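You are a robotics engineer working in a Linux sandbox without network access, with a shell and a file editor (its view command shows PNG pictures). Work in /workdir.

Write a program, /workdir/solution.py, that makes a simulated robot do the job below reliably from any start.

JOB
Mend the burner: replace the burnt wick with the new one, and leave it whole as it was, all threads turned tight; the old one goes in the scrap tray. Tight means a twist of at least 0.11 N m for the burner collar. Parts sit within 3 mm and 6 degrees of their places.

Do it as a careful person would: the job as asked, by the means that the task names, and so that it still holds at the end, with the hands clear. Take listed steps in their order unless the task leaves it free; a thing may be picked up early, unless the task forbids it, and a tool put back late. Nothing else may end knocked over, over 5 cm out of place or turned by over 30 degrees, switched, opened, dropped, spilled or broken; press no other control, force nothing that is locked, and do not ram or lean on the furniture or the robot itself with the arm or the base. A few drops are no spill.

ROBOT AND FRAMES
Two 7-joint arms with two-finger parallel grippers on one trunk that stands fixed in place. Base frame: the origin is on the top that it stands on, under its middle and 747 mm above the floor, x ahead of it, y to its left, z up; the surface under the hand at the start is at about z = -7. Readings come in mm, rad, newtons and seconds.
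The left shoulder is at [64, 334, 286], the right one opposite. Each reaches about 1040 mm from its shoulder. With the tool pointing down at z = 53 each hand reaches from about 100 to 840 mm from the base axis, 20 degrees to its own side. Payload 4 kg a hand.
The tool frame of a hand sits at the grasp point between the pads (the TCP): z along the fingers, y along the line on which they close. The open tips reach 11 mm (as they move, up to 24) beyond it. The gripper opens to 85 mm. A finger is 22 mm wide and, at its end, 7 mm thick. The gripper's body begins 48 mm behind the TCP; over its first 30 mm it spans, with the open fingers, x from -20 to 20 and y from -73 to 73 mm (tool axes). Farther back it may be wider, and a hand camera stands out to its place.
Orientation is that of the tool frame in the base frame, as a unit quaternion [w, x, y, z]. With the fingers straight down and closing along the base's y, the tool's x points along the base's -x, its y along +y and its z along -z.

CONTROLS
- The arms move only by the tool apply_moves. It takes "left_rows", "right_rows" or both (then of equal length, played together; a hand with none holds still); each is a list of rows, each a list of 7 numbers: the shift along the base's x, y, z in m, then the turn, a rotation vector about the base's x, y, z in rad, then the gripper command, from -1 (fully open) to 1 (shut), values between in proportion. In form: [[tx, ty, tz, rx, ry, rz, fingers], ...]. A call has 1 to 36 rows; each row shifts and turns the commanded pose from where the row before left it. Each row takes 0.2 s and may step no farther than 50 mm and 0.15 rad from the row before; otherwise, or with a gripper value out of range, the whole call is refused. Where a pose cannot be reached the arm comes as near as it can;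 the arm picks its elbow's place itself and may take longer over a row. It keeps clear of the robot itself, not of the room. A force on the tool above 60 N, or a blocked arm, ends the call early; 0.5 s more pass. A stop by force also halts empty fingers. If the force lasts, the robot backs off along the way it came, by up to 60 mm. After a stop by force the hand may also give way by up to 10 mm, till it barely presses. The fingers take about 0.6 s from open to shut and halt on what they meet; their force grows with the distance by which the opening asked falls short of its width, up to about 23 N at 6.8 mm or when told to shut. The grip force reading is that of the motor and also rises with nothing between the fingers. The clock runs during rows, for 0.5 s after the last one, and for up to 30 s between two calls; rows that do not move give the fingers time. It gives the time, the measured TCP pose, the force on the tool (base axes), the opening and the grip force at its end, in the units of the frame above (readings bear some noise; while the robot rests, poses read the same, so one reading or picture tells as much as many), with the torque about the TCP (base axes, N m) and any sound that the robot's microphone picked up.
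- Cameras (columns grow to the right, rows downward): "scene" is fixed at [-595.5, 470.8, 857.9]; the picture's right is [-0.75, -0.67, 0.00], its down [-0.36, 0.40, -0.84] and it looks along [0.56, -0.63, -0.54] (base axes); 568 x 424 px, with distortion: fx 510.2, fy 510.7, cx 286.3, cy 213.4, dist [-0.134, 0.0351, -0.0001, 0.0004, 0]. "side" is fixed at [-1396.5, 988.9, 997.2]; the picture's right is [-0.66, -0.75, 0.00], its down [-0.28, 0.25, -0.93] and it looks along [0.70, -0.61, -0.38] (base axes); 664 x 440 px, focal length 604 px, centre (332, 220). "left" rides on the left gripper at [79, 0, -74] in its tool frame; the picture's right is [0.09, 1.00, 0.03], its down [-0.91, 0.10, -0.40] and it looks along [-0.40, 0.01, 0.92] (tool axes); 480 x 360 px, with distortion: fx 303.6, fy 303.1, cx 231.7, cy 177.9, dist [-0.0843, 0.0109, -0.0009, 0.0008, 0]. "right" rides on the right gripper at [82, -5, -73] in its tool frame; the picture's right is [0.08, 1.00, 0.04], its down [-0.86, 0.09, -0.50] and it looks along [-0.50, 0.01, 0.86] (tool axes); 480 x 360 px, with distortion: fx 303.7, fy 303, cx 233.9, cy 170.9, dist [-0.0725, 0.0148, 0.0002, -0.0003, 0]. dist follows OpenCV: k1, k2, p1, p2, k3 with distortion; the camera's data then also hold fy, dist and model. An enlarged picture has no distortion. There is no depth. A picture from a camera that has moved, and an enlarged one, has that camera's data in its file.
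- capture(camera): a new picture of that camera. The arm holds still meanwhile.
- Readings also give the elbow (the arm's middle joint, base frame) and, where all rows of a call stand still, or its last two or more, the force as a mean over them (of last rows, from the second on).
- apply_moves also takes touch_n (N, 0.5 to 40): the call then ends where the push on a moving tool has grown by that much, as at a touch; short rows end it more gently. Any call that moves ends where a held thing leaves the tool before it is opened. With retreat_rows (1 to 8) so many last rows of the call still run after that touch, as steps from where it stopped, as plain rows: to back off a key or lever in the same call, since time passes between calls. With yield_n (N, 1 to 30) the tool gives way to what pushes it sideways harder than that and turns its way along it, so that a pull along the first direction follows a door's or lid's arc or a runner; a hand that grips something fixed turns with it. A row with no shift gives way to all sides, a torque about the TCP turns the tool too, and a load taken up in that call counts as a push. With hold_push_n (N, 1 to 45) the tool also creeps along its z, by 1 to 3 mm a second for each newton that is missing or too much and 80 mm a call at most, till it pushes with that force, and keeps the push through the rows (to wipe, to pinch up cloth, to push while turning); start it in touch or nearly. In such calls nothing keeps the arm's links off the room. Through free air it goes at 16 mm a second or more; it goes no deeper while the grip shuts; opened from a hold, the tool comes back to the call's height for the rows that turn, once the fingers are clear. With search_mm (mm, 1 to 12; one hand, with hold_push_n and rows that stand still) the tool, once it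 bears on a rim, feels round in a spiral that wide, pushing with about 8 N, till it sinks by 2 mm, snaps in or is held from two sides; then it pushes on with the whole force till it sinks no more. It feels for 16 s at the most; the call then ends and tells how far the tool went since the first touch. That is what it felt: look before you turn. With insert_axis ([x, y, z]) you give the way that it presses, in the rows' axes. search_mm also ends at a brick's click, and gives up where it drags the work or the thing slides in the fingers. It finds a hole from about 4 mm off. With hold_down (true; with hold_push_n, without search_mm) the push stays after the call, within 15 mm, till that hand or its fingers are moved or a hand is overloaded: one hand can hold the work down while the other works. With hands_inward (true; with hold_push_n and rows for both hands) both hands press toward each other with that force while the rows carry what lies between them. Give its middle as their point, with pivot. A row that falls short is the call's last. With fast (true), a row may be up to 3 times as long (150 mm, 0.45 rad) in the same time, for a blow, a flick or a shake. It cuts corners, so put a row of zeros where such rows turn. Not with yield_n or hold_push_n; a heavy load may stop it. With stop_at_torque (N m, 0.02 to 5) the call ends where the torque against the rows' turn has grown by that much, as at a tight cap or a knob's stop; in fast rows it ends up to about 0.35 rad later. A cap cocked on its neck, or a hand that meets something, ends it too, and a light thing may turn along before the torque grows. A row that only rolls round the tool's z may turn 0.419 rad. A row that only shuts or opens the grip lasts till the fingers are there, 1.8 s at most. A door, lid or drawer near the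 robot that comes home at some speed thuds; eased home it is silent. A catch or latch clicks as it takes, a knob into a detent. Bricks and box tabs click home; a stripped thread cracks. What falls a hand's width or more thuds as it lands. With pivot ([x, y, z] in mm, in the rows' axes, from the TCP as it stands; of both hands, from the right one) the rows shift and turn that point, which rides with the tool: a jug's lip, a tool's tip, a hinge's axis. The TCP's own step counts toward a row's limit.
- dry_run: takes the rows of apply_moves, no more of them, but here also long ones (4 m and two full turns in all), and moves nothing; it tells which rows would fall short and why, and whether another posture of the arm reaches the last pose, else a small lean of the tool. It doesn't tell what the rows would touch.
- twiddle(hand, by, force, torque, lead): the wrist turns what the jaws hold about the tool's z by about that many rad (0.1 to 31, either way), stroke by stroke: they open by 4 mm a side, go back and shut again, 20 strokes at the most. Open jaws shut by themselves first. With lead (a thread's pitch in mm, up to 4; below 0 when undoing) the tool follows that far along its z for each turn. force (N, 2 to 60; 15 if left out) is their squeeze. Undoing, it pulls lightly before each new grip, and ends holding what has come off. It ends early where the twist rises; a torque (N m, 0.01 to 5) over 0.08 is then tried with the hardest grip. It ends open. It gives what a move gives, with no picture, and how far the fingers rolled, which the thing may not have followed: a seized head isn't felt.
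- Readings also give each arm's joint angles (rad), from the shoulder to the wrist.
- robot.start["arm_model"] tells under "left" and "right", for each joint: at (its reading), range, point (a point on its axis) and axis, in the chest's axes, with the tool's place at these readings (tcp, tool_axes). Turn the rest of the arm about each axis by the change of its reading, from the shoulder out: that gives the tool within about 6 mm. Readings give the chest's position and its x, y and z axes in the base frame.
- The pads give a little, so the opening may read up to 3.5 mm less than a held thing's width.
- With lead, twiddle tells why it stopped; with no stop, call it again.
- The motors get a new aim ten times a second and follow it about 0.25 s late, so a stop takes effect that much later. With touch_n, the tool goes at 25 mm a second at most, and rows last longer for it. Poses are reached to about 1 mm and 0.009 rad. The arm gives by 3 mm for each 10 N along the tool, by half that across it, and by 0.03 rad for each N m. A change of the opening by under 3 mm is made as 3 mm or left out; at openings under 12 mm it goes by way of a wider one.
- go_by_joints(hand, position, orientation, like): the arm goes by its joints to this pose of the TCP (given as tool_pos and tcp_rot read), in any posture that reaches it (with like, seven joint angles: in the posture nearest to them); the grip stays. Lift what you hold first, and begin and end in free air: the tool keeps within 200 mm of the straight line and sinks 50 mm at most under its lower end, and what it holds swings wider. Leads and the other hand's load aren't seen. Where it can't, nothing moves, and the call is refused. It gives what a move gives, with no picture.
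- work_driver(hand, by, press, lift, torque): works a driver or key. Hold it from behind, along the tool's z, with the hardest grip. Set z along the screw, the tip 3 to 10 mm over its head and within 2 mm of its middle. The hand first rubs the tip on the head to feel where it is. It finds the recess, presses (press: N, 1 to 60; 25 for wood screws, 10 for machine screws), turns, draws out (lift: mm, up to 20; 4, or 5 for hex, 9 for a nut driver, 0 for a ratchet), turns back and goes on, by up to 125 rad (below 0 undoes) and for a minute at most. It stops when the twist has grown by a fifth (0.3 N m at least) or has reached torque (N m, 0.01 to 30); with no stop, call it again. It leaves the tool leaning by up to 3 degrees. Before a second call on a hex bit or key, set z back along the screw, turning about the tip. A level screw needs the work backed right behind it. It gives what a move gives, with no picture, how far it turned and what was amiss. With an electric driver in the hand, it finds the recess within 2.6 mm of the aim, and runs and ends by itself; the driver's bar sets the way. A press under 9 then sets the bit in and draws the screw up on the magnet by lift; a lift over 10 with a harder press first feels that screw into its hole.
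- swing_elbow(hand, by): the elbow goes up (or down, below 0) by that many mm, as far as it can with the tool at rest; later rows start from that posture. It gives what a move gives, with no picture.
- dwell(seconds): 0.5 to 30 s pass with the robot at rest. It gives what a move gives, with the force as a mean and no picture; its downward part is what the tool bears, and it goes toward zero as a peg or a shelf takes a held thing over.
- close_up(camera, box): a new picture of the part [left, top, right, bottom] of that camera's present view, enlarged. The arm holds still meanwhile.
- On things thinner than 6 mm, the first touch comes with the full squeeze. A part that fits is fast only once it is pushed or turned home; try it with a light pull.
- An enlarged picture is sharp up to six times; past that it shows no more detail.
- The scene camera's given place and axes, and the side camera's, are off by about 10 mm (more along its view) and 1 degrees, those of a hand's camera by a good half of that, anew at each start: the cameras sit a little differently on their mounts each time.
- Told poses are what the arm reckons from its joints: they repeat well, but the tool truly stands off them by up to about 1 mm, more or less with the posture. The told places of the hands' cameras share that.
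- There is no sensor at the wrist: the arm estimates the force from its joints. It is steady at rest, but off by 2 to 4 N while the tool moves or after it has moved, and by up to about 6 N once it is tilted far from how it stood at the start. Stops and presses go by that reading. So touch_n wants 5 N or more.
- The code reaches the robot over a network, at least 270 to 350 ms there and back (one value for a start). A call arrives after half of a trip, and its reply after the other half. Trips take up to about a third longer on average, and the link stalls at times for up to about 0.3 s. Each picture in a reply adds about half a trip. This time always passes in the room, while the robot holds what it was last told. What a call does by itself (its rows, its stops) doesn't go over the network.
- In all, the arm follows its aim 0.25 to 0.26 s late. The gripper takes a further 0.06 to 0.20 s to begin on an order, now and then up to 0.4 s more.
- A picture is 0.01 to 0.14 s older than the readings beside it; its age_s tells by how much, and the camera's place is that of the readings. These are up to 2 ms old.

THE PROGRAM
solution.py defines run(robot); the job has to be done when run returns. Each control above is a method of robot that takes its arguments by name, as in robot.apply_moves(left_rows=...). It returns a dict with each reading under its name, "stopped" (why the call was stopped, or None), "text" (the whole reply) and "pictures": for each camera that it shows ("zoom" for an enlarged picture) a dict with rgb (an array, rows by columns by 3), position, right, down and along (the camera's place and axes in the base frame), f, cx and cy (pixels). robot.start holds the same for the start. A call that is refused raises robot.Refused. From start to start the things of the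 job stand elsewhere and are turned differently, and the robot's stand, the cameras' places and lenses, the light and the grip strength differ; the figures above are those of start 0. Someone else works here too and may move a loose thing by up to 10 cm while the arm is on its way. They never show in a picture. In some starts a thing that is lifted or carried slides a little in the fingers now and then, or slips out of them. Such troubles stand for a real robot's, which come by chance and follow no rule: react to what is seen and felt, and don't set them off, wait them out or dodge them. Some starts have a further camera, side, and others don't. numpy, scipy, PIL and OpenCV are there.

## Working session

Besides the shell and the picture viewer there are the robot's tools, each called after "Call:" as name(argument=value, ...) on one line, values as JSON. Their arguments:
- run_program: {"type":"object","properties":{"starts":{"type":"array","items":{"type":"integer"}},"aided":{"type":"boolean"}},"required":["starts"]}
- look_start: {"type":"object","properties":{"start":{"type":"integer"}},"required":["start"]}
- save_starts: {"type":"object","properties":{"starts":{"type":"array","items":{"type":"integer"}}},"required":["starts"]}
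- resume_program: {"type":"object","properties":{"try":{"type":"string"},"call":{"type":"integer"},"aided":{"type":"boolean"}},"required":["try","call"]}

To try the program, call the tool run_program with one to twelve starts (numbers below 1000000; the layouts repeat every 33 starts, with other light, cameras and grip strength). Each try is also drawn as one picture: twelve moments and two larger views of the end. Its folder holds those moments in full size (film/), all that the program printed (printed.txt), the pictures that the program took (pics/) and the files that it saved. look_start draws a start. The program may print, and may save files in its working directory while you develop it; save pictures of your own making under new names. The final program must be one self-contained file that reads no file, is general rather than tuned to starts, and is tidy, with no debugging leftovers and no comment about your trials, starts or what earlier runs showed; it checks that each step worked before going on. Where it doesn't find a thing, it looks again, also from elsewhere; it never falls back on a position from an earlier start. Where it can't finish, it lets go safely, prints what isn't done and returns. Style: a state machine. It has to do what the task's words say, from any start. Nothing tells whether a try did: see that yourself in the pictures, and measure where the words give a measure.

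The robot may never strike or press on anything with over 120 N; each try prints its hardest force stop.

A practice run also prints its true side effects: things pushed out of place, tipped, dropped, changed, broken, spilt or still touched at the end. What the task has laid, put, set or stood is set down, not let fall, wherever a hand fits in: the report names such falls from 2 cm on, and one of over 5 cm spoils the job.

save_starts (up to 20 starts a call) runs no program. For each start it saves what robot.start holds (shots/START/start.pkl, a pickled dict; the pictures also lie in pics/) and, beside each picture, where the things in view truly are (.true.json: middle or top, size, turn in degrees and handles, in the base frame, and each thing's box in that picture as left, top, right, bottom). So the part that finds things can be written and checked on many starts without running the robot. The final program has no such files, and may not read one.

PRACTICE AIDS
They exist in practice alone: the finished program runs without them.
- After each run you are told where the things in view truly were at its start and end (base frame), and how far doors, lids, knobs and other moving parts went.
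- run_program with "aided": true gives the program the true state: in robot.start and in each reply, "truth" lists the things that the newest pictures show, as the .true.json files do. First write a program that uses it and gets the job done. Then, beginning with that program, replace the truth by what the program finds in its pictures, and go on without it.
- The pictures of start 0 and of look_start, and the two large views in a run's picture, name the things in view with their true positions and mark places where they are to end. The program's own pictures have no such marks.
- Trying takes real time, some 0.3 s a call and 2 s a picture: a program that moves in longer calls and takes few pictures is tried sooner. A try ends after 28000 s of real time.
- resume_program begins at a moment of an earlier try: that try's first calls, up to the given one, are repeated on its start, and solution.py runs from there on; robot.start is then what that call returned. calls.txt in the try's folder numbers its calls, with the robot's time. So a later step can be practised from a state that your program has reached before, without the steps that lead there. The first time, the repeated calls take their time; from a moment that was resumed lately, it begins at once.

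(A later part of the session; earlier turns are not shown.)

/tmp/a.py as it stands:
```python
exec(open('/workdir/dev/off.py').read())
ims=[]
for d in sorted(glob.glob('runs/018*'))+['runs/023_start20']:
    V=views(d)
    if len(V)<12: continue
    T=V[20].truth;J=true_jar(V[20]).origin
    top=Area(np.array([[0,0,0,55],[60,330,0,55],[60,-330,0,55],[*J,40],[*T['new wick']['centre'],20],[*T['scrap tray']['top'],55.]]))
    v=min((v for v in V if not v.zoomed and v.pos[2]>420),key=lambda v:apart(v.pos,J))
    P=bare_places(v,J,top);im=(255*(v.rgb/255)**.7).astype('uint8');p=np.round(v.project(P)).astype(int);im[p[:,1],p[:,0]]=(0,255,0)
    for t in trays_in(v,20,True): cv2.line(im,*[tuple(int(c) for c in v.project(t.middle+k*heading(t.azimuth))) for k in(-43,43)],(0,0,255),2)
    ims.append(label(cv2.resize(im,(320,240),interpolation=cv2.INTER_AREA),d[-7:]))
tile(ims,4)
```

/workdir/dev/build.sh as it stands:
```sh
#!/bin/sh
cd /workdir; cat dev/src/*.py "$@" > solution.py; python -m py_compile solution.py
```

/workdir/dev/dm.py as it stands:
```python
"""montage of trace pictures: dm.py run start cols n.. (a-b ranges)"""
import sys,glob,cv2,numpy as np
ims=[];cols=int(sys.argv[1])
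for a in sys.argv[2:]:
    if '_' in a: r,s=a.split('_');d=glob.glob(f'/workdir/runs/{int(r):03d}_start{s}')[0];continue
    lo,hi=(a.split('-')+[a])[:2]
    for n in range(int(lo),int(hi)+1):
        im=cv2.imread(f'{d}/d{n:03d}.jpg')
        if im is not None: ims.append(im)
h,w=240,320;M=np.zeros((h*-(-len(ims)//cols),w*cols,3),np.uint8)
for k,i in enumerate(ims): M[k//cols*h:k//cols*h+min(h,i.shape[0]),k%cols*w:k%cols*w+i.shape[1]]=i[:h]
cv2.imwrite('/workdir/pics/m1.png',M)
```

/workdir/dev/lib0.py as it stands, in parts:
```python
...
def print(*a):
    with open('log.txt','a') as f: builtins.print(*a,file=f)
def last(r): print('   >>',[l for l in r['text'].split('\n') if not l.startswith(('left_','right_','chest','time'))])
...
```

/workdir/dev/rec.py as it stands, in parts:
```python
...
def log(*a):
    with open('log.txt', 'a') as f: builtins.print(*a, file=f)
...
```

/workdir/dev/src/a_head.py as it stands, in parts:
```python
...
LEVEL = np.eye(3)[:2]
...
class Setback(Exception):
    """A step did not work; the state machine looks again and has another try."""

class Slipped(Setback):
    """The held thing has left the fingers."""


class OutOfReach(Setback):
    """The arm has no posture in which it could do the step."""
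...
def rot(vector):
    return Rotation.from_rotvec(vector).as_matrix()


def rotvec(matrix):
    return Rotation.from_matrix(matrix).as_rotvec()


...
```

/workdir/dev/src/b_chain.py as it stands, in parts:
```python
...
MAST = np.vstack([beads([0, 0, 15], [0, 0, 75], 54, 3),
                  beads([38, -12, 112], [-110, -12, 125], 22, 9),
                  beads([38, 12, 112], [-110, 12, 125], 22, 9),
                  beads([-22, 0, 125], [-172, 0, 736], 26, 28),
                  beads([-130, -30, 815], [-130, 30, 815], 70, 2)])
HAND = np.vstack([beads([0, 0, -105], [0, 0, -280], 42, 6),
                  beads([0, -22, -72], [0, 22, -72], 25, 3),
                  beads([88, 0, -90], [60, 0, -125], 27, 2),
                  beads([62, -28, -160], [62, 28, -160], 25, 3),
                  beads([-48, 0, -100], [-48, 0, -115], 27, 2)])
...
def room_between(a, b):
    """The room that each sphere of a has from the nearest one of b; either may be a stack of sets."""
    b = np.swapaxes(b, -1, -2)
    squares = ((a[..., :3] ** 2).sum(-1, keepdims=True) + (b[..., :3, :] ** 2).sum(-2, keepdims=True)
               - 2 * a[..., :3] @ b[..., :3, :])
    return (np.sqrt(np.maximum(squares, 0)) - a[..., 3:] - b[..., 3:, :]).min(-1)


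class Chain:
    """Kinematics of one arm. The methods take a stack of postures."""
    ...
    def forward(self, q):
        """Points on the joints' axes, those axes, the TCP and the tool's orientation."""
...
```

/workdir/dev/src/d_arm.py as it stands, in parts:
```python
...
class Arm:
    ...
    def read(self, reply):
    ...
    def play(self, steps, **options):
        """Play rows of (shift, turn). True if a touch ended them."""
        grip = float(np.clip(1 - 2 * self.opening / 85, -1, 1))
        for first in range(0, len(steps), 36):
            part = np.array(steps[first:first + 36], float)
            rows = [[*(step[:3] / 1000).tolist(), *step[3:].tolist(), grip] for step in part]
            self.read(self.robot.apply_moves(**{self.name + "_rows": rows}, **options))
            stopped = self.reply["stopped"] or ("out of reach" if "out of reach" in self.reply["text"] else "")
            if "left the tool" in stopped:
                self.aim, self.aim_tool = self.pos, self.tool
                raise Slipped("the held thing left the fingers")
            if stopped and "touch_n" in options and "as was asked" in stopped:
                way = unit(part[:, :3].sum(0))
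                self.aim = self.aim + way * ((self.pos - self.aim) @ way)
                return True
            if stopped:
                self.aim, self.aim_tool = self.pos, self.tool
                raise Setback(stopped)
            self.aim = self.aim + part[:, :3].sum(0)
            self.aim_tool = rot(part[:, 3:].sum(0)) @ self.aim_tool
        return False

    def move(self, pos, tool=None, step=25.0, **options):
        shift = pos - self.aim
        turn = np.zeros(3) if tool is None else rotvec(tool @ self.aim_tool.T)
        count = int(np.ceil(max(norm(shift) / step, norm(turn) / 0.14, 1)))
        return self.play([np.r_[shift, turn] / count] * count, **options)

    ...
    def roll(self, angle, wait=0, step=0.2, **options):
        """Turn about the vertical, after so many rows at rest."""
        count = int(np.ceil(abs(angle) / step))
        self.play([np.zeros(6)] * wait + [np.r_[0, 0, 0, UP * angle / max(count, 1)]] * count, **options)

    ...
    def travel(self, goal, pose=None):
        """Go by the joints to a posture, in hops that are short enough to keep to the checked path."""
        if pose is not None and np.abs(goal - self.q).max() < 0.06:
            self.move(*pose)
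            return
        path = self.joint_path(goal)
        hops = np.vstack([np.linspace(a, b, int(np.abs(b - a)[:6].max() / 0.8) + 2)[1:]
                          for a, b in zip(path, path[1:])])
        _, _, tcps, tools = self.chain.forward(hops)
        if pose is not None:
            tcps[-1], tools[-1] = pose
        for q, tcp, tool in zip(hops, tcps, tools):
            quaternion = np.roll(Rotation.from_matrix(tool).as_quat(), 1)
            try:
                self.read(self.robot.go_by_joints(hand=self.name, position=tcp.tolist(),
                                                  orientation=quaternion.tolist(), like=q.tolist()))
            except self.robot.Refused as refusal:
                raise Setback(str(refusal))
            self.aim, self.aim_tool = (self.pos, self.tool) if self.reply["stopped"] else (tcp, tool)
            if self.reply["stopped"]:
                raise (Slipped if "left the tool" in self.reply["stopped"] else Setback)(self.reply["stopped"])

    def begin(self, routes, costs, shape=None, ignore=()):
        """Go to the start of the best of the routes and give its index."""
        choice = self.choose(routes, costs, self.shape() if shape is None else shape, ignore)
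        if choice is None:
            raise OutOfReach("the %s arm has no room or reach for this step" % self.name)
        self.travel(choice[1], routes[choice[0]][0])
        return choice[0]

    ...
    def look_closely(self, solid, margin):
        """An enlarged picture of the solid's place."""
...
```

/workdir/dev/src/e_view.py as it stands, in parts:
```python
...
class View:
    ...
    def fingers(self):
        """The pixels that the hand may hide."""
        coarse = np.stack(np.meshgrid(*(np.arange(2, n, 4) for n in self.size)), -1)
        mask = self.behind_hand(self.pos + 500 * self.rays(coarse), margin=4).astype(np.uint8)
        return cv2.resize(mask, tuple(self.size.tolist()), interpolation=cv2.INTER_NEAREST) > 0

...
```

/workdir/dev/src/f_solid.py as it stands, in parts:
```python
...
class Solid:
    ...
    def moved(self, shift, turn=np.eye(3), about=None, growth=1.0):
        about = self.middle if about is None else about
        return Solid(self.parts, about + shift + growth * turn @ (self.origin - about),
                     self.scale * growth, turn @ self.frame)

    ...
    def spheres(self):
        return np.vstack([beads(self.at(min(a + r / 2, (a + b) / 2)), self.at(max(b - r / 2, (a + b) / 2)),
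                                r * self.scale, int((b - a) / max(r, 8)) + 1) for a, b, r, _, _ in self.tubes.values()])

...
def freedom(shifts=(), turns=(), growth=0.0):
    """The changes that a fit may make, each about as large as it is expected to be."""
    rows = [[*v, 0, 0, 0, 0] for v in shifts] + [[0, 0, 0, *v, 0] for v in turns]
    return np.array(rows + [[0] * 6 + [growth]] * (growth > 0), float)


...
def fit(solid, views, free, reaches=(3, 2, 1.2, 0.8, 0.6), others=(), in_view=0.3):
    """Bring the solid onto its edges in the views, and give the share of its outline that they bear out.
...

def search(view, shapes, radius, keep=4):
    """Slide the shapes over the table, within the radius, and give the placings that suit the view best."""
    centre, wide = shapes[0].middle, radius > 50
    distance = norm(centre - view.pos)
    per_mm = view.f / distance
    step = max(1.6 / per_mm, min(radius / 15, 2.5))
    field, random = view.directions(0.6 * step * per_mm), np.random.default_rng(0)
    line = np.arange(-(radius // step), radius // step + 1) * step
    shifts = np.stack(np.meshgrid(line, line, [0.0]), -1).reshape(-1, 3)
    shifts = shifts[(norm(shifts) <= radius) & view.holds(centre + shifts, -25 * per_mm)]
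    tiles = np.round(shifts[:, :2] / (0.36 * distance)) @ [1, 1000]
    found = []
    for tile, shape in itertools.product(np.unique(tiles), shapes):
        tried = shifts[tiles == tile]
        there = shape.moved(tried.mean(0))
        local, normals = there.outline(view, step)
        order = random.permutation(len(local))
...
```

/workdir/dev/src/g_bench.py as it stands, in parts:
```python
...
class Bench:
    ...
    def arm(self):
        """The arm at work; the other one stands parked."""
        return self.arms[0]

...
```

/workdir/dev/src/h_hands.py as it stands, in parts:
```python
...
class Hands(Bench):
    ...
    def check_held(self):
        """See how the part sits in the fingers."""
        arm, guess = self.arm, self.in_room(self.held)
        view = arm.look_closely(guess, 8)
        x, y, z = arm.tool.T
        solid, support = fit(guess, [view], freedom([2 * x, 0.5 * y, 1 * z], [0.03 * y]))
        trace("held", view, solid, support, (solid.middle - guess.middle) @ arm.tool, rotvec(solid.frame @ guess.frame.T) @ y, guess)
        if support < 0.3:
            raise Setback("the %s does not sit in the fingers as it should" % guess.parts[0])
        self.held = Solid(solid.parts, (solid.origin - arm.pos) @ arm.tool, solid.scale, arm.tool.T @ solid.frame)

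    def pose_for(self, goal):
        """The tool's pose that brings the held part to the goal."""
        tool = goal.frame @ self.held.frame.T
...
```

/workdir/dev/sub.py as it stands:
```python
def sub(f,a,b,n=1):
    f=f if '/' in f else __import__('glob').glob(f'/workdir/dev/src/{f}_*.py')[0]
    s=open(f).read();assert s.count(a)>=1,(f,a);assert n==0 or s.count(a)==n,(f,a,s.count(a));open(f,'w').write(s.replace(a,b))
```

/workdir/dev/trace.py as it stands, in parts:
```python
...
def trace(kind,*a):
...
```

```bash
cd /workdir && sed -i "s/T\['scrap tray'\]\['top'\]/T['scrap tray'].get('top',T['scrap tray'].get('centre'))/" /tmp/a.py && python /tmp/a.py && cp pics/m1.png pics/m2.png; grep '^#' runs/024_start20/log.txt | tail -3;  sed -n '/old out/,$p' runs/024_start28/log.txt | grep '^#'; python - <<'E'
import pickle,numpy as np
np.set_printoptions(precision=2,suppress=True,linewidth=200)
C=pickle.load(open('/workdir/runs/024_start28/record.pkl','rb'))
for n,k,r in C[-5:]:
    if n=='go_by_joints': print(np.array(k['position']),np.array(k['like']),r if isinstance(r,str) else '')
    elif 'time' in r: print(n,r['left_tool_pos'],r['left_joint angles'])
E
n=$(ls runs/024_start20/d*.jpg | wc -l); m=$(ls runs/024_start28/d*.jpg | wc -l); python dev/dm.py 4 24_20 $n 24_28 $((m-2))-$m
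```

```text
#167  see jar 3 [ 282. -194.   43.] 0.54 err [0.5 0.5 0.3] tilt 0/0 d29
#171  grip collar 1.1
#173  held collar 0.18 [ 0.7 -0.1 -0.1] 1.0 err [ 1.6  0.4 -3. ] tilt 1/1 d30
#179 STATE old out left t 360.3 cpu 37
#185  see jar 2 [ 262. -137.   46.] 0.50 err [-0.7  0.1 -0.4] tilt 0/0 d34
#189  grip old wick -0.1
#191  held old wick 0.76 [-0.8  0.2  0.1] -0.3 err [-0.4 -0.5 -0.4] tilt 0/0 d35
#195  held old wick 0.76 [ 0.3 -0.2  0.3] 0.9 err [ 0.4  0.2 -1.5] tilt 83/83 d36
#198  down ('old wick',) [-0.1  0.4 -1.4] [-0.8 -0.6  4.7]
#201 STATE new wick on left t 405.2 cpu 39
#208  see new wick 1 [ 97. -90.   9.] 0.59 err [-0.6  0.2  0.6] tilt 82/82 d37
#211  felt [-0.8  0.1 -2.1] [ 0.1 -2.5  2.6]
#213  grip new wick -0.5
#215  held new wick 0.61 [-0.4 -0.3  0.5] 0.5 err [-0.2  0.6 -0.3] tilt 82/83 d38
apply_moves [137.7, -87.3, 27.6] [0.923, 0.942, -0.068, 1.681, 2.503, -1.038, -0.545]
apply_moves [138.1, -87.3, 107.4] [0.935, 0.784, -0.049, 1.672, 2.529, -1.182, -0.641]
[ 151.44 -223.51  113.2 ] [ 1.06  0.65 -0.14  1.85  2.16 -0.47 -0.23] 
[ 222.17 -215.78  151.2 ] [ 1.19  0.52 -0.22  2.03  1.8   0.25  0.19] it found no way there; nothing moved
```

View /workdir/pics/m2.png

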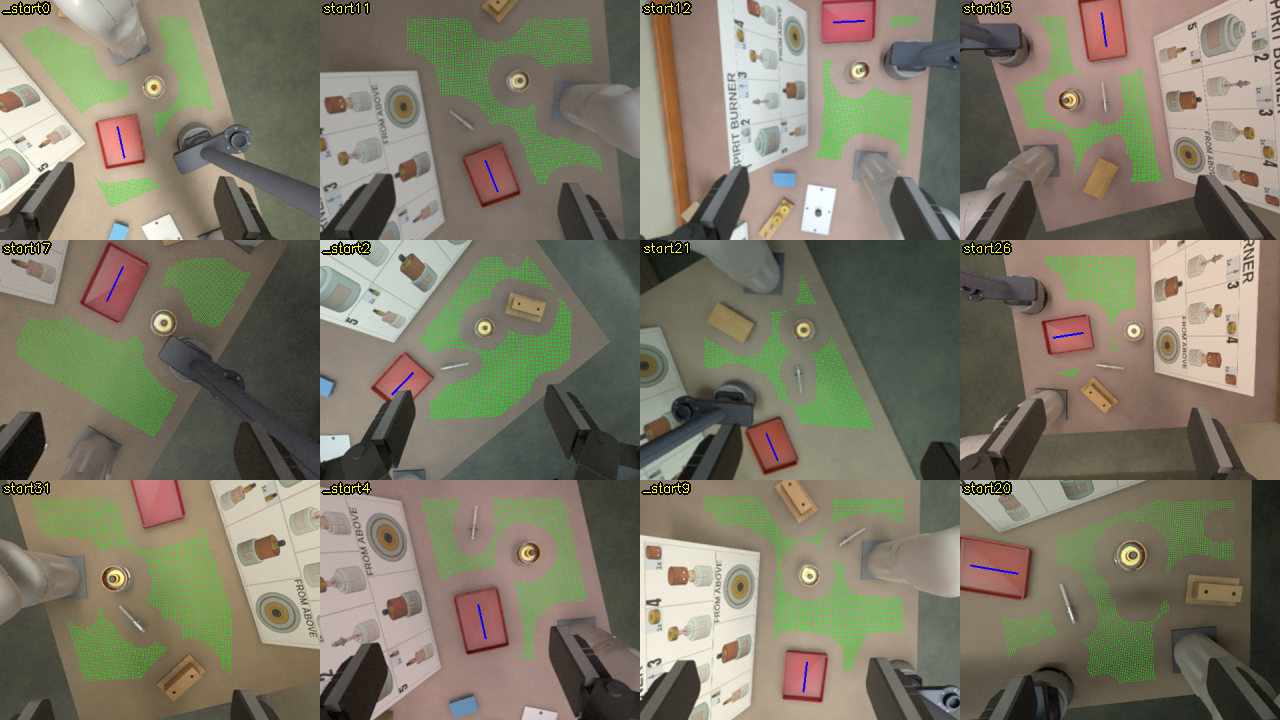

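View /workdir/pics/m1.png

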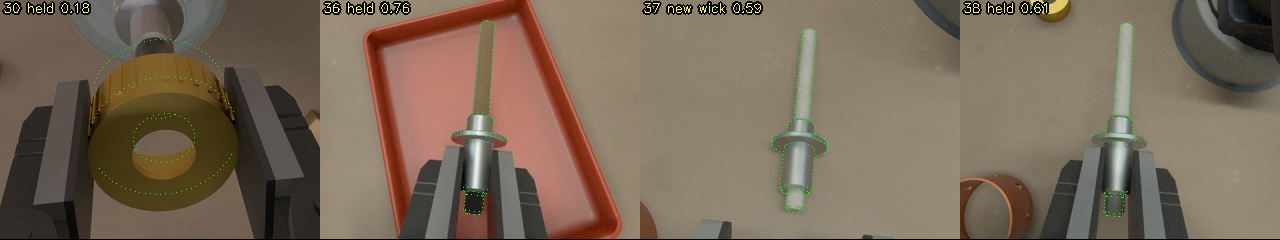

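```bash
cd /workdir && cat > /tmp/x.py <<'E'

def run(robot):
    import pickle
    st=dict(robot.start); st.update(MODEL)
    ch=Chain(st,'left');q0=np.array(robot.start['left_joint angles']);log(q0,list(robot.start))
    a=np.array([1.06,.65,-.14,1.85,2.16,-.47,-.23]);b=np.array([1.19,.52,-.22,2.03,1.8,.25,.19])
    def hop(t):
        q=a+(b-a)*t;_,_,p,R=ch.forward(q[None])
        try:
            r=robot.go_by_joints(hand='left',position=p[0].tolist(),orientation=np.roll(Rotation.from_matrix(R[0]).as_quat(),1).tolist(),like=q.tolist())
            log(t,'ok',p[0],q,np.array(r['left_joint angles'])-q,r['time'],r['stopped']);return True
        except robot.Refused as e: log(t,p[0],q)
    for t in (1,1,1.1,1.3,1.6,2,.9,.8,.65,.5,.3):
        if hop(t): hop(0)
E
python - <<'E'
import pickle
C=pickle.load(open('/workdir/runs/024_start28/record.pkl','rb'))
open('/tmp/x.py','a').write('MODEL=%r\n'%{'arm_model':C[0][2]['arm_model']})
E
tail -3 runs/024_start28/calls.txt | cut -c1-150; dev/build.sh /tmp/x.py dev/rec.py
```

```text
214 438.6 s apply_moves
215 438.9 s close_up
216 442.5 s go_by_joints
```

Call:
resume_program(try="024_start28", call=216, aided=true)

```text
start 28: the program ran to its end; ended at 463 s after 15 calls; force stops 0; side effects: lamp wick is still touched; picture: runs/025_start28/film.png
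truly, at the start (base frame, mm): burner jar middle [266.0, -135.0, 33.0], turned -127.0 degrees; new wick middle [98.0, -90.0, 8.0], turned 93.0 degrees; wind guard middle [266.0, -135.0, 71.0], turned -127.0 degrees; snuffer cap middle [266.0, -135.0, 92.0], turned -127.0 degrees; scrap tray top [251.0, 37.0, 4.0], turned -83.0 degrees; leaflet middle [456.0, -237.0, 129.0], turned -97.0 degrees; wick stand middle [243.0, -383.0, 19.0], turned -35.0 degrees; scrap tray middle [251.0, 37.0, 12.0], turned -83.0 degrees; mould carton middle [652.0, 234.0, 60.0], turned -10.0 degrees
truly, at the end (base frame, mm): burner jar middle [263.0, -137.0, 33.0], turned -118.0 degrees; new wick middle [122.0, -241.0, 86.0], turned 91.0 degrees; wind guard middle [161.0, -159.0, 20.0], turned -127.0 degrees; snuffer cap middle [254.0, -236.0, 21.0], turned -142.0 degrees; burner collar middle [2.0, -156.0, 7.0], turned -60.0 degrees; burnt wick middle [248.0, 37.0, 12.0], turned -29.0 degrees; scrap tray top [251.0, 37.0, 4.0], turned -83.0 degrees; wick stand middle [243.0, -383.0, 19.0], turned -35.0 degrees; leaflet middle [456.0, -237.0, 129.0], turned -97.0 degrees; scrap tray middle [251.0, 37.0, 12.0], turned -83.0 degrees
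```

```bash
cd /workdir && cut -c1-400 runs/025_start28/log.txt
```

```text
[ 1.07  0.65 -0.13  1.85  2.16 -0.46 -0.23] ['stopped', 'text', 'time', 'left_tool_pos', 'left_tcp_rot', 'left_contact_force', 'left_ft_torque', 'left_finger_gap', 'left_gripper_force', 'left_joint angles', 'left_elbow', 'right_tool_pos', 'right_tcp_rot', 'right_contact_force', 'right_ft_torque', 'right_finger_gap', 'right_gripper_force', 'right_joint angles', 'right_elbow', 'chest position', 'che
  REFUSED go_by_joints it found no way there; nothing moved
1 [ 224.5  -213.6   150.46] [ 1.19  0.52 -0.22  2.03  1.8   0.25  0.19]
  REFUSED go_by_joints it found no way there; nothing moved
1 [ 224.5  -213.6   150.46] [ 1.19  0.52 -0.22  2.03  1.8   0.25  0.19]
  REFUSED go_by_joints it found no way there; nothing moved
1.1 [ 232.87 -203.78  155.15] [ 1.2   0.51 -0.23  2.05  1.76  0.32  0.23]
  REFUSED go_by_joints it found no way there; nothing moved
1.3 [ 249.18 -179.73  165.51] [ 1.23  0.48 -0.24  2.08  1.69  0.47  0.32]
  REFUSED go_by_joints it found no way there; nothing moved
1.6 [ 271.57 -133.66  184.28] [ 1.27  0.44 -0.27  2.14  1.58  0.68  0.44]
  REFUSED go_by_joints it found no way there; nothing moved
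2 [294.98 -57.38 217.57] [ 1.32  0.39 -0.3   2.21  1.44  0.97  0.61]
  REFUSED go_by_joints it found no way there; nothing moved
0.9 [ 216.08 -221.88  146.04] [ 1.18  0.53 -0.21  2.01  1.84  0.18  0.15]
0.8 ok [ 207.69 -228.57  141.86] [ 1.16  0.55 -0.2   1.99  1.87  0.11  0.11] [-0.01  0.   -0.01 -0.   -0.05  0.    0.06] 447.8 None
0 ok [ 150.08 -223.37  115.01] [ 1.06  0.65 -0.14  1.85  2.16 -0.47 -0.23] [ 0.02 -0.    0.03  0.   -0.02 -0.01  0.02] 450.5 None
0.65 ok [ 195.3  -235.57  135.95] [ 1.14  0.57 -0.19  1.97  1.93 -0.    0.04] [ 0.   -0.    0.01  0.    0.03 -0.   -0.03] 452.9 None
0 ok [ 150.08 -223.37  115.01] [ 1.06  0.65 -0.14  1.85  2.16 -0.47 -0.23] [ 0.01 -0.    0.01  0.   -0.02 -0.01  0.02] 455.4 None
0.5 ok [ 183.39 -238.87  130.45] [ 1.12  0.58 -0.18  1.94  1.98 -0.11 -0.02] [-0.02  0.   -0.04  0.    0.07  0.02 -0.06] 457.5 None
0 ok [ 150.08 -223.37  115.01] [ 1.06  0.65 -0.14  1.85  2.16 -0.47 -0.23] [ 0.02 -0.    0.03  0.   -0.03 -0.01  0.02] 459.7 None
0.3 ok [ 168.65 -237.5   123.69] [ 1.1   0.61 -0.16  1.9   2.05 -0.25 -0.1 ] [ 0.    0.    0.    0.    0.01 -0.   -0.  ] 461.4 None
0 ok [ 150.08 -223.37  115.01] [ 1.06  0.65 -0.14  1.85  2.16 -0.47 -0.23] [ 0.02 -0.    0.03  0.   -0.04 -0.01  0.03] 463.1 None
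cpu 0.776504654
```

```bash
cd /workdir && cat > /tmp/a.py <<'E'
exec(open('/workdir/dev/off.py').read())
ok=[];bad=[]
for f in glob.glob('runs/*/record.pkl'):
    for n,k,r in pickle.load(open(f,'rb')):
        if n=='go_by_joints' and 'like' in k: (bad if isinstance(r,str) else ok).append((f[5:18],k['hand'],np.array(k['like'])))
Q=np.array([o[2] for o in ok]);print(len(Q),Q.min(0),Q.max(0),(abs(Q[:,3])>2.02).sum())
for b in bad:
    if not b[0].startswith('025'): print(b)
C=pickle.load(open('runs/024_start28/record.pkl','rb'));ch=Chain(C[0][2],'left');print(ch.low,ch.high)
a=np.array([1.06,.65,-.14,1.85,2.16,-.47,-.23]);b=np.array([1.19,.52,-.22,2.03,1.8,.25,.19])
for t in (0,.5,.8,.9,1.3,2):
    q=(a+(b-a)*t)[None];P=ch.forward(q)[0][0];u,f,h=ch.spheres(q,HAND)
    print(t,'elbow',P[3],'wrist',P[5],[room_between(x,MAST).min().round() for x in (u,f,h)])
E
python /tmp/a.py
```

```text
711 [-2.77 -0.95 -2.6   0.19 -2.01 -1.76 -2.7 ] [2.46 1.2  2.31 2.38 2.77 1.92 2.58] 32
('024_start28/r', 'left', array([ 1.19,  0.52, -0.22,  2.03,  1.8 ,  0.25,  0.19]))
[-3.05 -2.2  -3.05  0.03 -3.05 -2.04 -3.05] [3.05 2.2  3.05 2.53 3.05 2.04 3.05]
0 elbow [189.02 111.23 621.22] wrist [237.25 -73.7  371.47] [np.float64(237.0), np.float64(237.0), np.float64(143.0)]
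0.5 elbow [164.85 123.68 637.14] wrist [188.12 -61.02 383.68] [np.float64(233.0), np.float64(190.0), np.float64(144.0)]
0.8 elbow [151.21 132.63 645.98] wrist [160.11 -50.3  390.32] [np.float64(231.0), np.float64(162.0), np.float64(139.0)]
0.9 elbow [146.83 135.85 648.8 ] wrist [151.06 -46.23 392.42] [np.float64(230.0), np.float64(153.0), np.float64(137.0)]
1.3 elbow [130.18 149.84 659.45] wrist [116.58 -27.58 400.14] [np.float64(230.0), np.float64(118.0), np.float64(126.0)]
2 elbow [104.9  178.23 675.6 ] wrist [ 63.94  13.26 411.01] [np.float64(230.0), np.float64(71.0), np.float64(101.0)]
```

```bash
cd /workdir && python - <<'E'
s=open('/tmp/x.py').read()
a=s.index('    def hop');b=s.index('MODEL={')
s=s[:a]+'''    def hop(t,dq=np.zeros(7),like=True):
        q=a+(b-a)*t+dq;_,_,p,R=ch.forward(q[None])
        try:
            r=robot.go_by_joints(hand='left',position=p[0].tolist(),orientation=np.roll(Rotation.from_matrix(R[0]).as_quat(),1).tolist(),**({'like':q.tolist()} if like else {}))
            log(t,'ok',p[0],q,np.array(r['left_joint angles'])-q);return True
        except robot.Refused as e: log(t,'NO',p[0],q)
    _,_,p,R=ch.forward(np.array([a,b]))
    log(robot.dry_run(left_rows=[[*((p[1]-p[0])/1000).tolist(),*rotvec(R[1]@R[0].T).tolist(),1]])['text'][:500])
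    hop(.8);hop(.9);hop(1);hop(2);hop(0)
    up=np.array([0,-.25,0,-.1,0,0,0]);hop(0,up);hop(1,up);hop(2,up);hop(2);hop(1.3);hop(1);hop(0,up)
    side=np.array([-.3,0,0,0,0,0,0]);hop(0,up+side);hop(1,up+side);hop(2,up+side)
'''+s[b:]
open('/tmp/x.py','w').write(s)
E
dev/build.sh /tmp/x.py dev/rec.py
```

```text
(no output)
```

Call:
resume_program(try="024_start28", call=216)

```text
start 28: the program ran to its end; ended at 470 s after 16 calls; force stops 0; side effects: lamp wick is still touched; picture: runs/026_start28/film.png
truly, at the start (base frame, mm): burner jar middle [266.0, -135.0, 33.0], turned -127.0 degrees; new wick middle [98.0, -90.0, 8.0], turned 93.0 degrees; wind guard middle [266.0, -135.0, 71.0], turned -127.0 degrees; snuffer cap middle [266.0, -135.0, 92.0], turned -127.0 degrees; scrap tray top [251.0, 37.0, 4.0], turned -83.0 degrees; leaflet middle [456.0, -237.0, 129.0], turned -97.0 degrees; wick stand middle [243.0, -383.0, 19.0], turned -35.0 degrees; scrap tray middle [251.0, 37.0, 12.0], turned -83.0 degrees; mould carton middle [652.0, 234.0, 60.0], turned -10.0 degrees
truly, at the end (base frame, mm): burner jar middle [263.0, -137.0, 33.0], turned -118.0 degrees; new wick middle [438.0, -20.0, 328.0], turned 91.0 degrees; wind guard middle [161.0, -159.0, 20.0], turned -127.0 degrees; snuffer cap middle [254.0, -236.0, 21.0], turned -142.0 degrees; burner collar middle [2.0, -156.0, 7.0], turned -60.0 degrees; burnt wick middle [248.0, 37.0, 12.0], turned -29.0 degrees; scrap tray top [251.0, 37.0, 4.0], turned -83.0 degrees; leaflet middle [456.0, -237.0, 129.0], turned -97.0 degrees; scrap tray middle [251.0, 37.0, 12.0], turned -83.0 degrees; rubber pad middle [372.0, 266.0, 15.0], turned -91.0 degrees
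```

```bash
cd /workdir && grep -v REFUSED runs/026_start28/log.txt | tail -n +2 | cut -c1-400
```

```text
every row is in reach
0.8 ok [ 207.69 -228.57  141.86] [ 1.16  0.55 -0.2   1.99  1.87  0.11  0.11] [-0.01  0.   -0.01 -0.   -0.07  0.01  0.07]
0.9 ok [ 216.08 -221.88  146.04] [ 1.18  0.53 -0.21  2.01  1.84  0.18  0.15] [-0.04  0.01 -0.04  0.    0.02  0.01 -0.01]
1 ok [ 224.5  -213.6   150.46] [ 1.19  0.52 -0.22  2.03  1.8   0.25  0.19] [ 0.01 -0.    0.01  0.   -0.01 -0.01  0.  ]
2 ok [294.98 -57.38 217.57] [ 1.32  0.39 -0.3   2.21  1.44  0.97  0.61] [-0.    0.   -0.    0.    0.01  0.   -0.  ]
0 NO [ 150.08 -223.37  115.01] [ 1.06  0.65 -0.14  1.85  2.16 -0.47 -0.23]
0 NO [ 180.14 -283.    293.85] [ 1.06  0.4  -0.14  1.75  2.16 -0.47 -0.23]
1 ok [ 239.41 -264.27  343.65] [ 1.19  0.27 -0.22  1.93  1.8   0.25  0.19] [-0.04  0.   -0.05 -0.   -0.01  0.02  0.01]
2 ok [295.62 -95.56 361.4 ] [ 1.32  0.14 -0.3   2.11  1.44  0.97  0.61] [ 0.    0.    0.    0.01  0.01 -0.   -0.01]
2 ok [294.98 -57.38 217.57] [ 1.32  0.39 -0.3   2.21  1.44  0.97  0.61] [-0.  0. -0.  0. -0.  0.  0.]
1.3 ok [ 249.18 -179.73  165.51] [ 1.23  0.48 -0.24  2.08  1.69  0.47  0.32] [-0.01  0.   -0.02 -0.    0.    0.02  0.  ]
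1 ok [ 224.5  -213.6   150.46] [ 1.19  0.52 -0.22  2.03  1.8   0.25  0.19] [ 0.02 -0.    0.03 -0.   -0.01 -0.01  0.01]
0 NO [ 180.14 -283.    293.85] [ 1.06  0.4  -0.14  1.75  2.16 -0.47 -0.23]
0 NO [ 355.97 -220.14  293.85] [ 0.76  0.4  -0.14  1.75  2.16 -0.47 -0.23]
1 ok [ 407.05 -184.73  343.65] [ 0.89  0.27 -0.22  1.93  1.8   0.25  0.19] [-0.03  0.   -0.03  0.    0.01 -0.   -0.  ]
2 ok [410.89  -6.95 361.4 ] [ 1.02  0.14 -0.3   2.11  1.44  0.97  0.61] [ 0.03 -0.    0.03 -0.   -0.01 -0.01  0.01]
cpu 0.47622474
```

```bash
cd /workdir && cat > /tmp/e.py <<'E'
exec(open('/workdir/dev/sub.py').read())
s=open('dev/src/d_arm.py').read()
a=s.index('        hops = np.vstack');b=s.index('    def begin(')
s=s[:a]+'''        hops = [q for a, b in zip(path, path[1:]) for q in np.linspace(a, b, int(np.abs(b - a)[:6].max() / 0.8) + 2)[1:]]
        while hops:
            _, _, (tcp,), (tool,) = self.chain.forward(hops[0][None])
            if pose is not None and len(hops) == 1:
                tcp, tool = pose
            quaternion = np.roll(Rotation.from_matrix(tool).as_quat(), 1)
            try:
                self.read(self.robot.go_by_joints(hand=self.name, position=tcp.tolist(),
                                                  orientation=quaternion.tolist(), like=hops[0].tolist()))
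            except self.robot.Refused as refusal:
                if np.abs(hops[0] - self.q).max() < 0.15:
                    raise Setback(str(refusal))
                hops.insert(0, (self.q + hops[0]) / 2)
                continue
            if self.reply["stopped"]:
                self.halted(self.reply["stopped"])
            self.aim, self.aim_tool = tcp, tool
            hops.pop(0)

'''+s[b:]
s=s.replace('''            if "left the tool" in stopped:
                self.aim, self.aim_tool = self.pos, self.tool
                raise Slipped("the held thing left the fingers")
''','').replace('''            if stopped:
                self.aim, self.aim_tool = self.pos, self.tool
                raise Setback(stopped)
''','''            if stopped:
                self.halted(stopped)
''').replace('''    def move(self''','''    def halted(self, why):
        self.aim, self.aim_tool = self.pos, self.tool
        raise Setback(why)

    def move(self''')
open('dev/src/d_arm.py','w').write(s)
sub('a','''class Slipped(Setback):
    """The held thing has left the fingers."""


''','')
sub('f','''def search(view, shapes, radius, keep=4):
    """Slide the shapes over the table, within''','''def search(view, shapes, radius, keep, plane=LEVEL):
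    """Slide the shapes along the plane, within''')
sub('f','shifts = np.stack(np.meshgrid(line, line, [0.0]), -1).reshape(-1, 3)','shifts = np.stack(np.meshgrid(line, line), -1).reshape(-1, 2) @ plane')
s=open('dev/src/h_hands.py').read()
a=s.index('        view = arm.look_closely(guess, 8)');b=s.index('        trace("held"')
s=s[:a]+'''        view = arm.look_closely(guess, 8)
        x, y, z = arm.tool.T
        shapes = [guess.moved(0, rot(turn * y), arm.pos + 16 * z) for turn in np.linspace(-0.4, 0.4, 11)]
        free = freedom([2 * x, 0.5 * y, 2 * z], [0.04 * y])
        solid, support = fit(guess, [view], free)
        for shape in search(view, shapes, 14, 4, np.array([x, z])):
            rival = fit(shape, [view], free)
            if rival[1] > support + 0.05:
                solid, support = rival
'''+s[b:]
s=s.replace('if support < 0.3:','if support < 0.4:')
open('dev/src/h_hands.py','w').write(s)
E
python /tmp/e.py; dev/build.sh dev/rec.py dev/trace.py
```

```text
(no output)
```

Call:
run_program(starts=[20,28,2,19], aided=true)

```text
start 20: the program ran to its end; ended at 123 s after 56 calls; force stops 0; side effects: none; picture: runs/027_start20/film.png
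truly, at the start (base frame, mm): burner jar middle [281.0, -193.0, 29.0], turned -67.0 degrees; new wick middle [194.0, -63.0, 2.0], turned -76.0 degrees; wind guard middle [281.0, -193.0, 69.0], turned -67.0 degrees; snuffer cap middle [281.0, -193.0, 92.0], turned -67.0 degrees; burner collar middle [281.0, -193.0, 62.0], turned -67.0 degrees; scrap tray top [276.0, 76.0, -2.0], turned -104.0 degrees; leaflet middle [488.0, -113.0, 121.0], turned -74.0 degrees; scrap tray middle [276.0, 76.0, 7.0], turned -104.0 degrees
truly, at the end (base frame, mm): burner jar middle [281.0, -193.0, 29.0], turned -67.0 degrees; new wick middle [194.0, -63.0, 2.0], turned -76.0 degrees; wind guard middle [281.0, -193.0, 69.0], turned -67.0 degrees; snuffer cap middle [281.0, -193.0, 92.0], turned -67.0 degrees; burner collar middle [281.0, -193.0, 62.0], turned -67.0 degrees; scrap tray top [276.0, 76.0, -2.0], turned -104.0 degrees; wick stand middle [197.0, -374.0, 14.0], turned -98.0 degrees; leaflet middle [488.0, -113.0, 121.0], turned -74.0 degrees; scrap tray middle [276.0, 76.0, 7.0], turned -104.0 degrees
CRASH .work()
    ~~~~~~~~~~~~~~~^^
  File "solution.py", line 1408, in work
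    self.calibrate()
    ~~~~~~~~~~~~~~^^
  File "solution.py", line 1126, in calibrate
    raise Setback("the burner was not seen well enough to measure it")
<run_path>.Setback: the burner was not seen well enough to measure it

start 28: the program ran to its end; ended at 481 s after 227 calls; force stops 0; side effects: none; picture: runs/027_start28/film.png
truly, at the start (base frame, mm): burner jar middle [266.0, -135.0, 33.0], turned -127.0 degrees; new wick middle [98.0, -90.0, 8.0], turned 93.0 degrees; wind guard middle [266.0, -135.0, 71.0], turned -127.0 degrees; snuffer cap middle [266.0, -135.0, 92.0], turned -127.0 degrees; scrap tray top [251.0, 37.0, 4.0], turned -83.0 degrees; leaflet middle [456.0, -237.0, 129.0], turned -97.0 degrees; wick stand middle [243.0, -383.0, 19.0], turned -35.0 degrees; scrap tray middle [251.0, 37.0, 12.0], turned -83.0 degrees; mould carton middle [652.0, 234.0, 60.0], turned -10.0 degrees
truly, at the end (base frame, mm): burner jar middle [263.0, -137.0, 33.0], turned -115.0 degrees; new wick middle [263.0, -137.0, 52.0], turned 75.0 degrees; wind guard middle [178.0, -163.0, 20.0], turned -127.0 degrees; snuffer cap middle [254.0, -235.0, 21.0], turned -143.0 degrees; burner collar middle [3.0, -155.0, 7.0], turned -60.0 degrees; scrap tray top [251.0, 37.0, 4.0], turned -83.0 degrees; scrap tray middle [251.0, 37.0, 12.0], turned -83.0 degrees; leaflet middle [456.0, -237.0, 129.0], turned -97.0 degrees; wick stand middle [243.0, -383.0, 19.0], turned -35.0 degrees; rubber pad middle [372.0, 266.0, 15.0], turned -91.0 degrees; wooden block middle [372.0, 266.0, 6.0], turned -91.0 degrees
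CRASH py", line 1442, in run
    Job(robot).work()
    ~~~~~~~~~~~~~~~^^
  File "solution.py", line 1429, in work
    self.follow("jar")
    ~~~~~~~~~~~^^^^^^^
  File "solution.py", line 1048, in follow
    raise Setback("the %s is not where it was" % name)
<run_path>.Setback: the jar is not where it was

start 2: the program ran to its end; ended at 459 s after 226 calls; force stops 0; side effects: none; picture: runs/027_start2/film.png
truly, at the start (base frame, mm): burner jar middle [563.0, -587.0, 27.0], turned -58.0 degrees; new wick middle [455.0, -500.0, 2.0], turned -172.0 degrees; wind guard middle [563.0, -587.0, 66.0], turned -58.0 degrees; snuffer cap middle [563.0, -587.0, 87.0], turned -58.0 degrees; burner collar middle [563.0, -587.0, 59.0], turned -58.0 degrees; burnt wick middle [563.0, -587.0, 47.0], turned -58.0 degrees; scrap tray top [411.0, -346.0, -2.0], turned -46.0 degrees; thumb nut middle [357.0, -23.0, 19.0], turned -34.0 degrees; rubber pad middle [416.0, -105.0, 10.0], turned -28.0 degrees; wick stand middle [617.0, -710.0, 14.0], turned -106.0 degrees; wooden block middle [416.0, -105.0, 0.0], turned -28.0 degrees; mould carton middle [518.0, 96.0, 28.0], turned -56.0 degrees; thumb nut middle [315.0, 5.0, 19.0], turned -34.0 degrees; guide pin middle [280.0, 29.0, 19.0], turned -34.0 degrees; pin block middle [302.0, 14.0, 2.0], turned -34.0 degrees; scrap tray middle [411.0, -346.0, 7.0], turned -46.0 degrees
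truly, at the end (base frame, mm): burner jar middle [565.0, -590.0, 27.0], turned -51.0 degrees; new wick middle [455.0, -494.0, 2.0], turned -173.0 degrees; wind guard middle [611.0, -499.0, 15.0], turned -43.0 degrees; snuffer cap middle [535.0, -491.0, 16.0], turned -42.0 degrees; burner collar middle [475.0, -632.0, 1.0], turned 4.0 degrees; burnt wick middle [413.0, -345.0, 7.0], turned -60.0 degrees; scrap tray top [411.0, -346.0, -2.0], turned -46.0 degrees; scrap tray middle [411.0, -346.0, 7.0], turned -46.0 degrees; wick stand middle [617.0, -710.0, 14.0], turned -106.0 degrees; leaflet middle [764.0, -398.0, 135.0], turned -41.0 degrees; rubber pad middle [416.0, -105.0, 10.0], turned -28.0 degrees; wooden block middle [416.0, -105.0, 0.0], turned -28.0 degrees; thumb nut middle [357.0, -23.0, 19.0], turned -34.0 degrees
CRASH ^^^^^^^^^^^^^^^^^^^
  File "solution.py", line 300, in play
    self.halted(stopped)
    ~~~~~~~~~~~^^^^^^^^^
  File "solution.py", line 307, in halted
    raise Setback(why)
<run_path>.Setback: stopped in row 10 (right hand): the held thing left the tool; the commanded pose is now the measured one

start 19: the program ran to its end; ended at 425 s after 212 calls; force stops 0; side effects: none; picture: runs/027_start19/film.png
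truly, at the start (base frame, mm): burner jar middle [259.0, -170.0, 25.0], turned -100.0 degrees; new wick middle [94.0, -237.0, -1.0], turned -60.0 degrees; wind guard middle [259.0, -170.0, 64.0], turned -100.0 degrees; snuffer cap middle [259.0, -170.0, 86.0], turned -100.0 degrees; scrap tray top [217.0, 0.0, -6.0], turned -178.0 degrees; leaflet middle [520.0, -71.0, 113.0], turned -78.0 degrees; scrap tray middle [217.0, 0.0, 3.0], turned -178.0 degrees
truly, at the end (base frame, mm): burner jar middle [260.0, -174.0, 25.0], turned -91.0 degrees; new wick middle [94.0, -237.0, -1.0], turned -60.0 degrees; wind guard middle [336.0, -106.0, 12.0], turned -100.0 degrees; snuffer cap middle [171.0, -121.0, 13.0], turned -85.0 degrees; burner collar middle [255.0, -275.0, -2.0], turned -36.0 degrees; burnt wick middle [217.0, -2.0, 3.0], turned -49.0 degrees; scrap tray top [217.0, -1.0, -6.0], turned -178.0 degrees; scrap tray middle [217.0, -1.0, 3.0], turned -178.0 degrees; wick stand middle [182.0, -311.0, 11.0], turned -52.0 degrees; leaflet middle [520.0, -71.0, 113.0], turned -78.0 degrees; rubber pad middle [376.0, 312.0, 5.0], turned -89.0 degrees; wooden block middle [376.0, 312.0, -4.0], turned -89.0 degrees
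CRASH s, ignore=[self.holder(name)])]
                     ~~~~~~~~~^^^^^^^^^^^^^^^^^^^^^^^^^^^^^^^^^^^^^^^^^^^
  File "solution.py", line 438, in begin
    raise OutOfReach("the %s arm has no room or reach for this step" % self.name)
<run_path>.OutOfReach: the left arm has no room or reach for this step
```

```bash
cd /workdir && cat > dev/last.sh <<'E'
#!/bin/sh
# last.sh RUN N : the last N traced lines of each start of a run
for d in /workdir/runs/$(printf %03d $1)_start*; do echo "== ${d##*/}"; grep '^#' $d/log.txt | tail -${2:-4} | cut -c1-150; done
E
chmod +x dev/last.sh; dev/last.sh 27 8; n=$(ls runs/027_start28/d*.jpg | wc -l); m=$(ls runs/027_start2/d*.jpg | wc -l); python dev/dm.py 4 27_20 6-9 27_28 $((n-1))-$n 27_2 $m
```

```text
== 027_start19
#192  see collar 1 [ 256. -274.   -2.] 0.89 err [ 1.1  0.9 -0.2] tilt 0/0 d34
#192 STATE old out left t 381.8 cpu 52
#196  see jar 2 [ 261. -172.   39.] 0.60 err [ 0.9  1.6 -0.1] tilt 0/0 d35
#200  grip old wick -0.4
#202  held old wick 0.77 [-1.2 -0.4  1.8] -0.1 err [-0.5  0.5 -1.4] tilt 0/0 d36
#206  held old wick 0.75 [ 0.1 -0.1  0.2] 0.6 err [ 0.4 -0.7 -0.4] tilt 83/83 d37
#209  down ('old wick',) [ 0.  -0.4 -1.3] [-0.9  0.   0.5]
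#212 STATE new wick on left t 424.5 cpu 54
== 027_start2
#201  grip old wick -0.3
#203  held old wick 0.72 [-1.1 -0.1  1.1] -0.3 err [ 0.3 -1.7  0.2] tilt 0/0 d33
#208  held old wick 0.75 [-0.3  0.2 -0.5] 0.9 err [ 0.7  0.3 -0.7] tilt 82/83 d34
#211  down ('old wick',) [ 0.2 -0.3 -2. ] [ 1.6 -0.9 -0.7]
#214 STATE new wick on right t 430.2 cpu 50
#220  see new wick 1 [ 455. -499.    3.] 0.63 err [0.1 0.6 0.9] tilt 82/82 d35
#223  felt [ 0.3 -0.7 -3.7] [ 1.5  1.6 -0.5]
#225  grip new wick -0.3
== 027_start20
#42  see jar 5 [ 282. -206.   60.] 0.28 err [  0.6 -12.8   7.1] tilt 0/0 d6
#44  see jar 5 [ 291. -187.   60.] 0.34 err [9.7 6.3 7.5] tilt 0/0 d7
#46  see jar 5 [ 290. -187.   60.] 0.29 err [9.1 6.2 8.1] tilt 0/0 d8
#48  see jar 5 [ 283. -206.   60.] 0.28 err [  1.8 -12.6   7.5] tilt 0/0 d9
#50  see jar 5 [ 266. -188.   60.] 0.52 err [-14.6   5.    6.9] tilt 0/0 d10
#52  see jar 5 [ 269. -204.   60.] 0.65 err [-11.7 -10.9   6.8] tilt 0/0 d11
#54  see jar 5 [ 274. -206.   60.] 0.56 err [ -7.3 -12.7   6.6] tilt 0/0 d12
#56  see jar 5 [ 291. -198.   60.] 0.34 err [10.1 -5.   5.8] tilt 0/0 d13
== 027_start28
#199 STATE new wick on left t 412.8 cpu 45
#205  see new wick 1 [ 98. -90.   9.] 0.59 err [0.1 0.2 1.1] tilt 82/82 d36
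#208  felt [-0.2 -0.1 -2.7] [ 0.5 -1.8  1. ]
#210  grip new wick -0.5
#212  held new wick 0.71 [-0.7 -0.1  1.3] 0.4 err [ 0.4  0.5 -0. ] tilt 82/83 d37
#219  held new wick 0.78 [-0.5  0.1  0.4] -0.5 err [ 0.9 -0.3  0.4] tilt 0/0 d38
#223  fit new wick [0. 0. 0.] [ 0.3 -0.  -0.2] [0.5 4.5 1.6]
#227  see jar 2 [ 263. -136.   46.] 0.29 err [-0.3  0.6  0.2] tilt 0/0 d39
```

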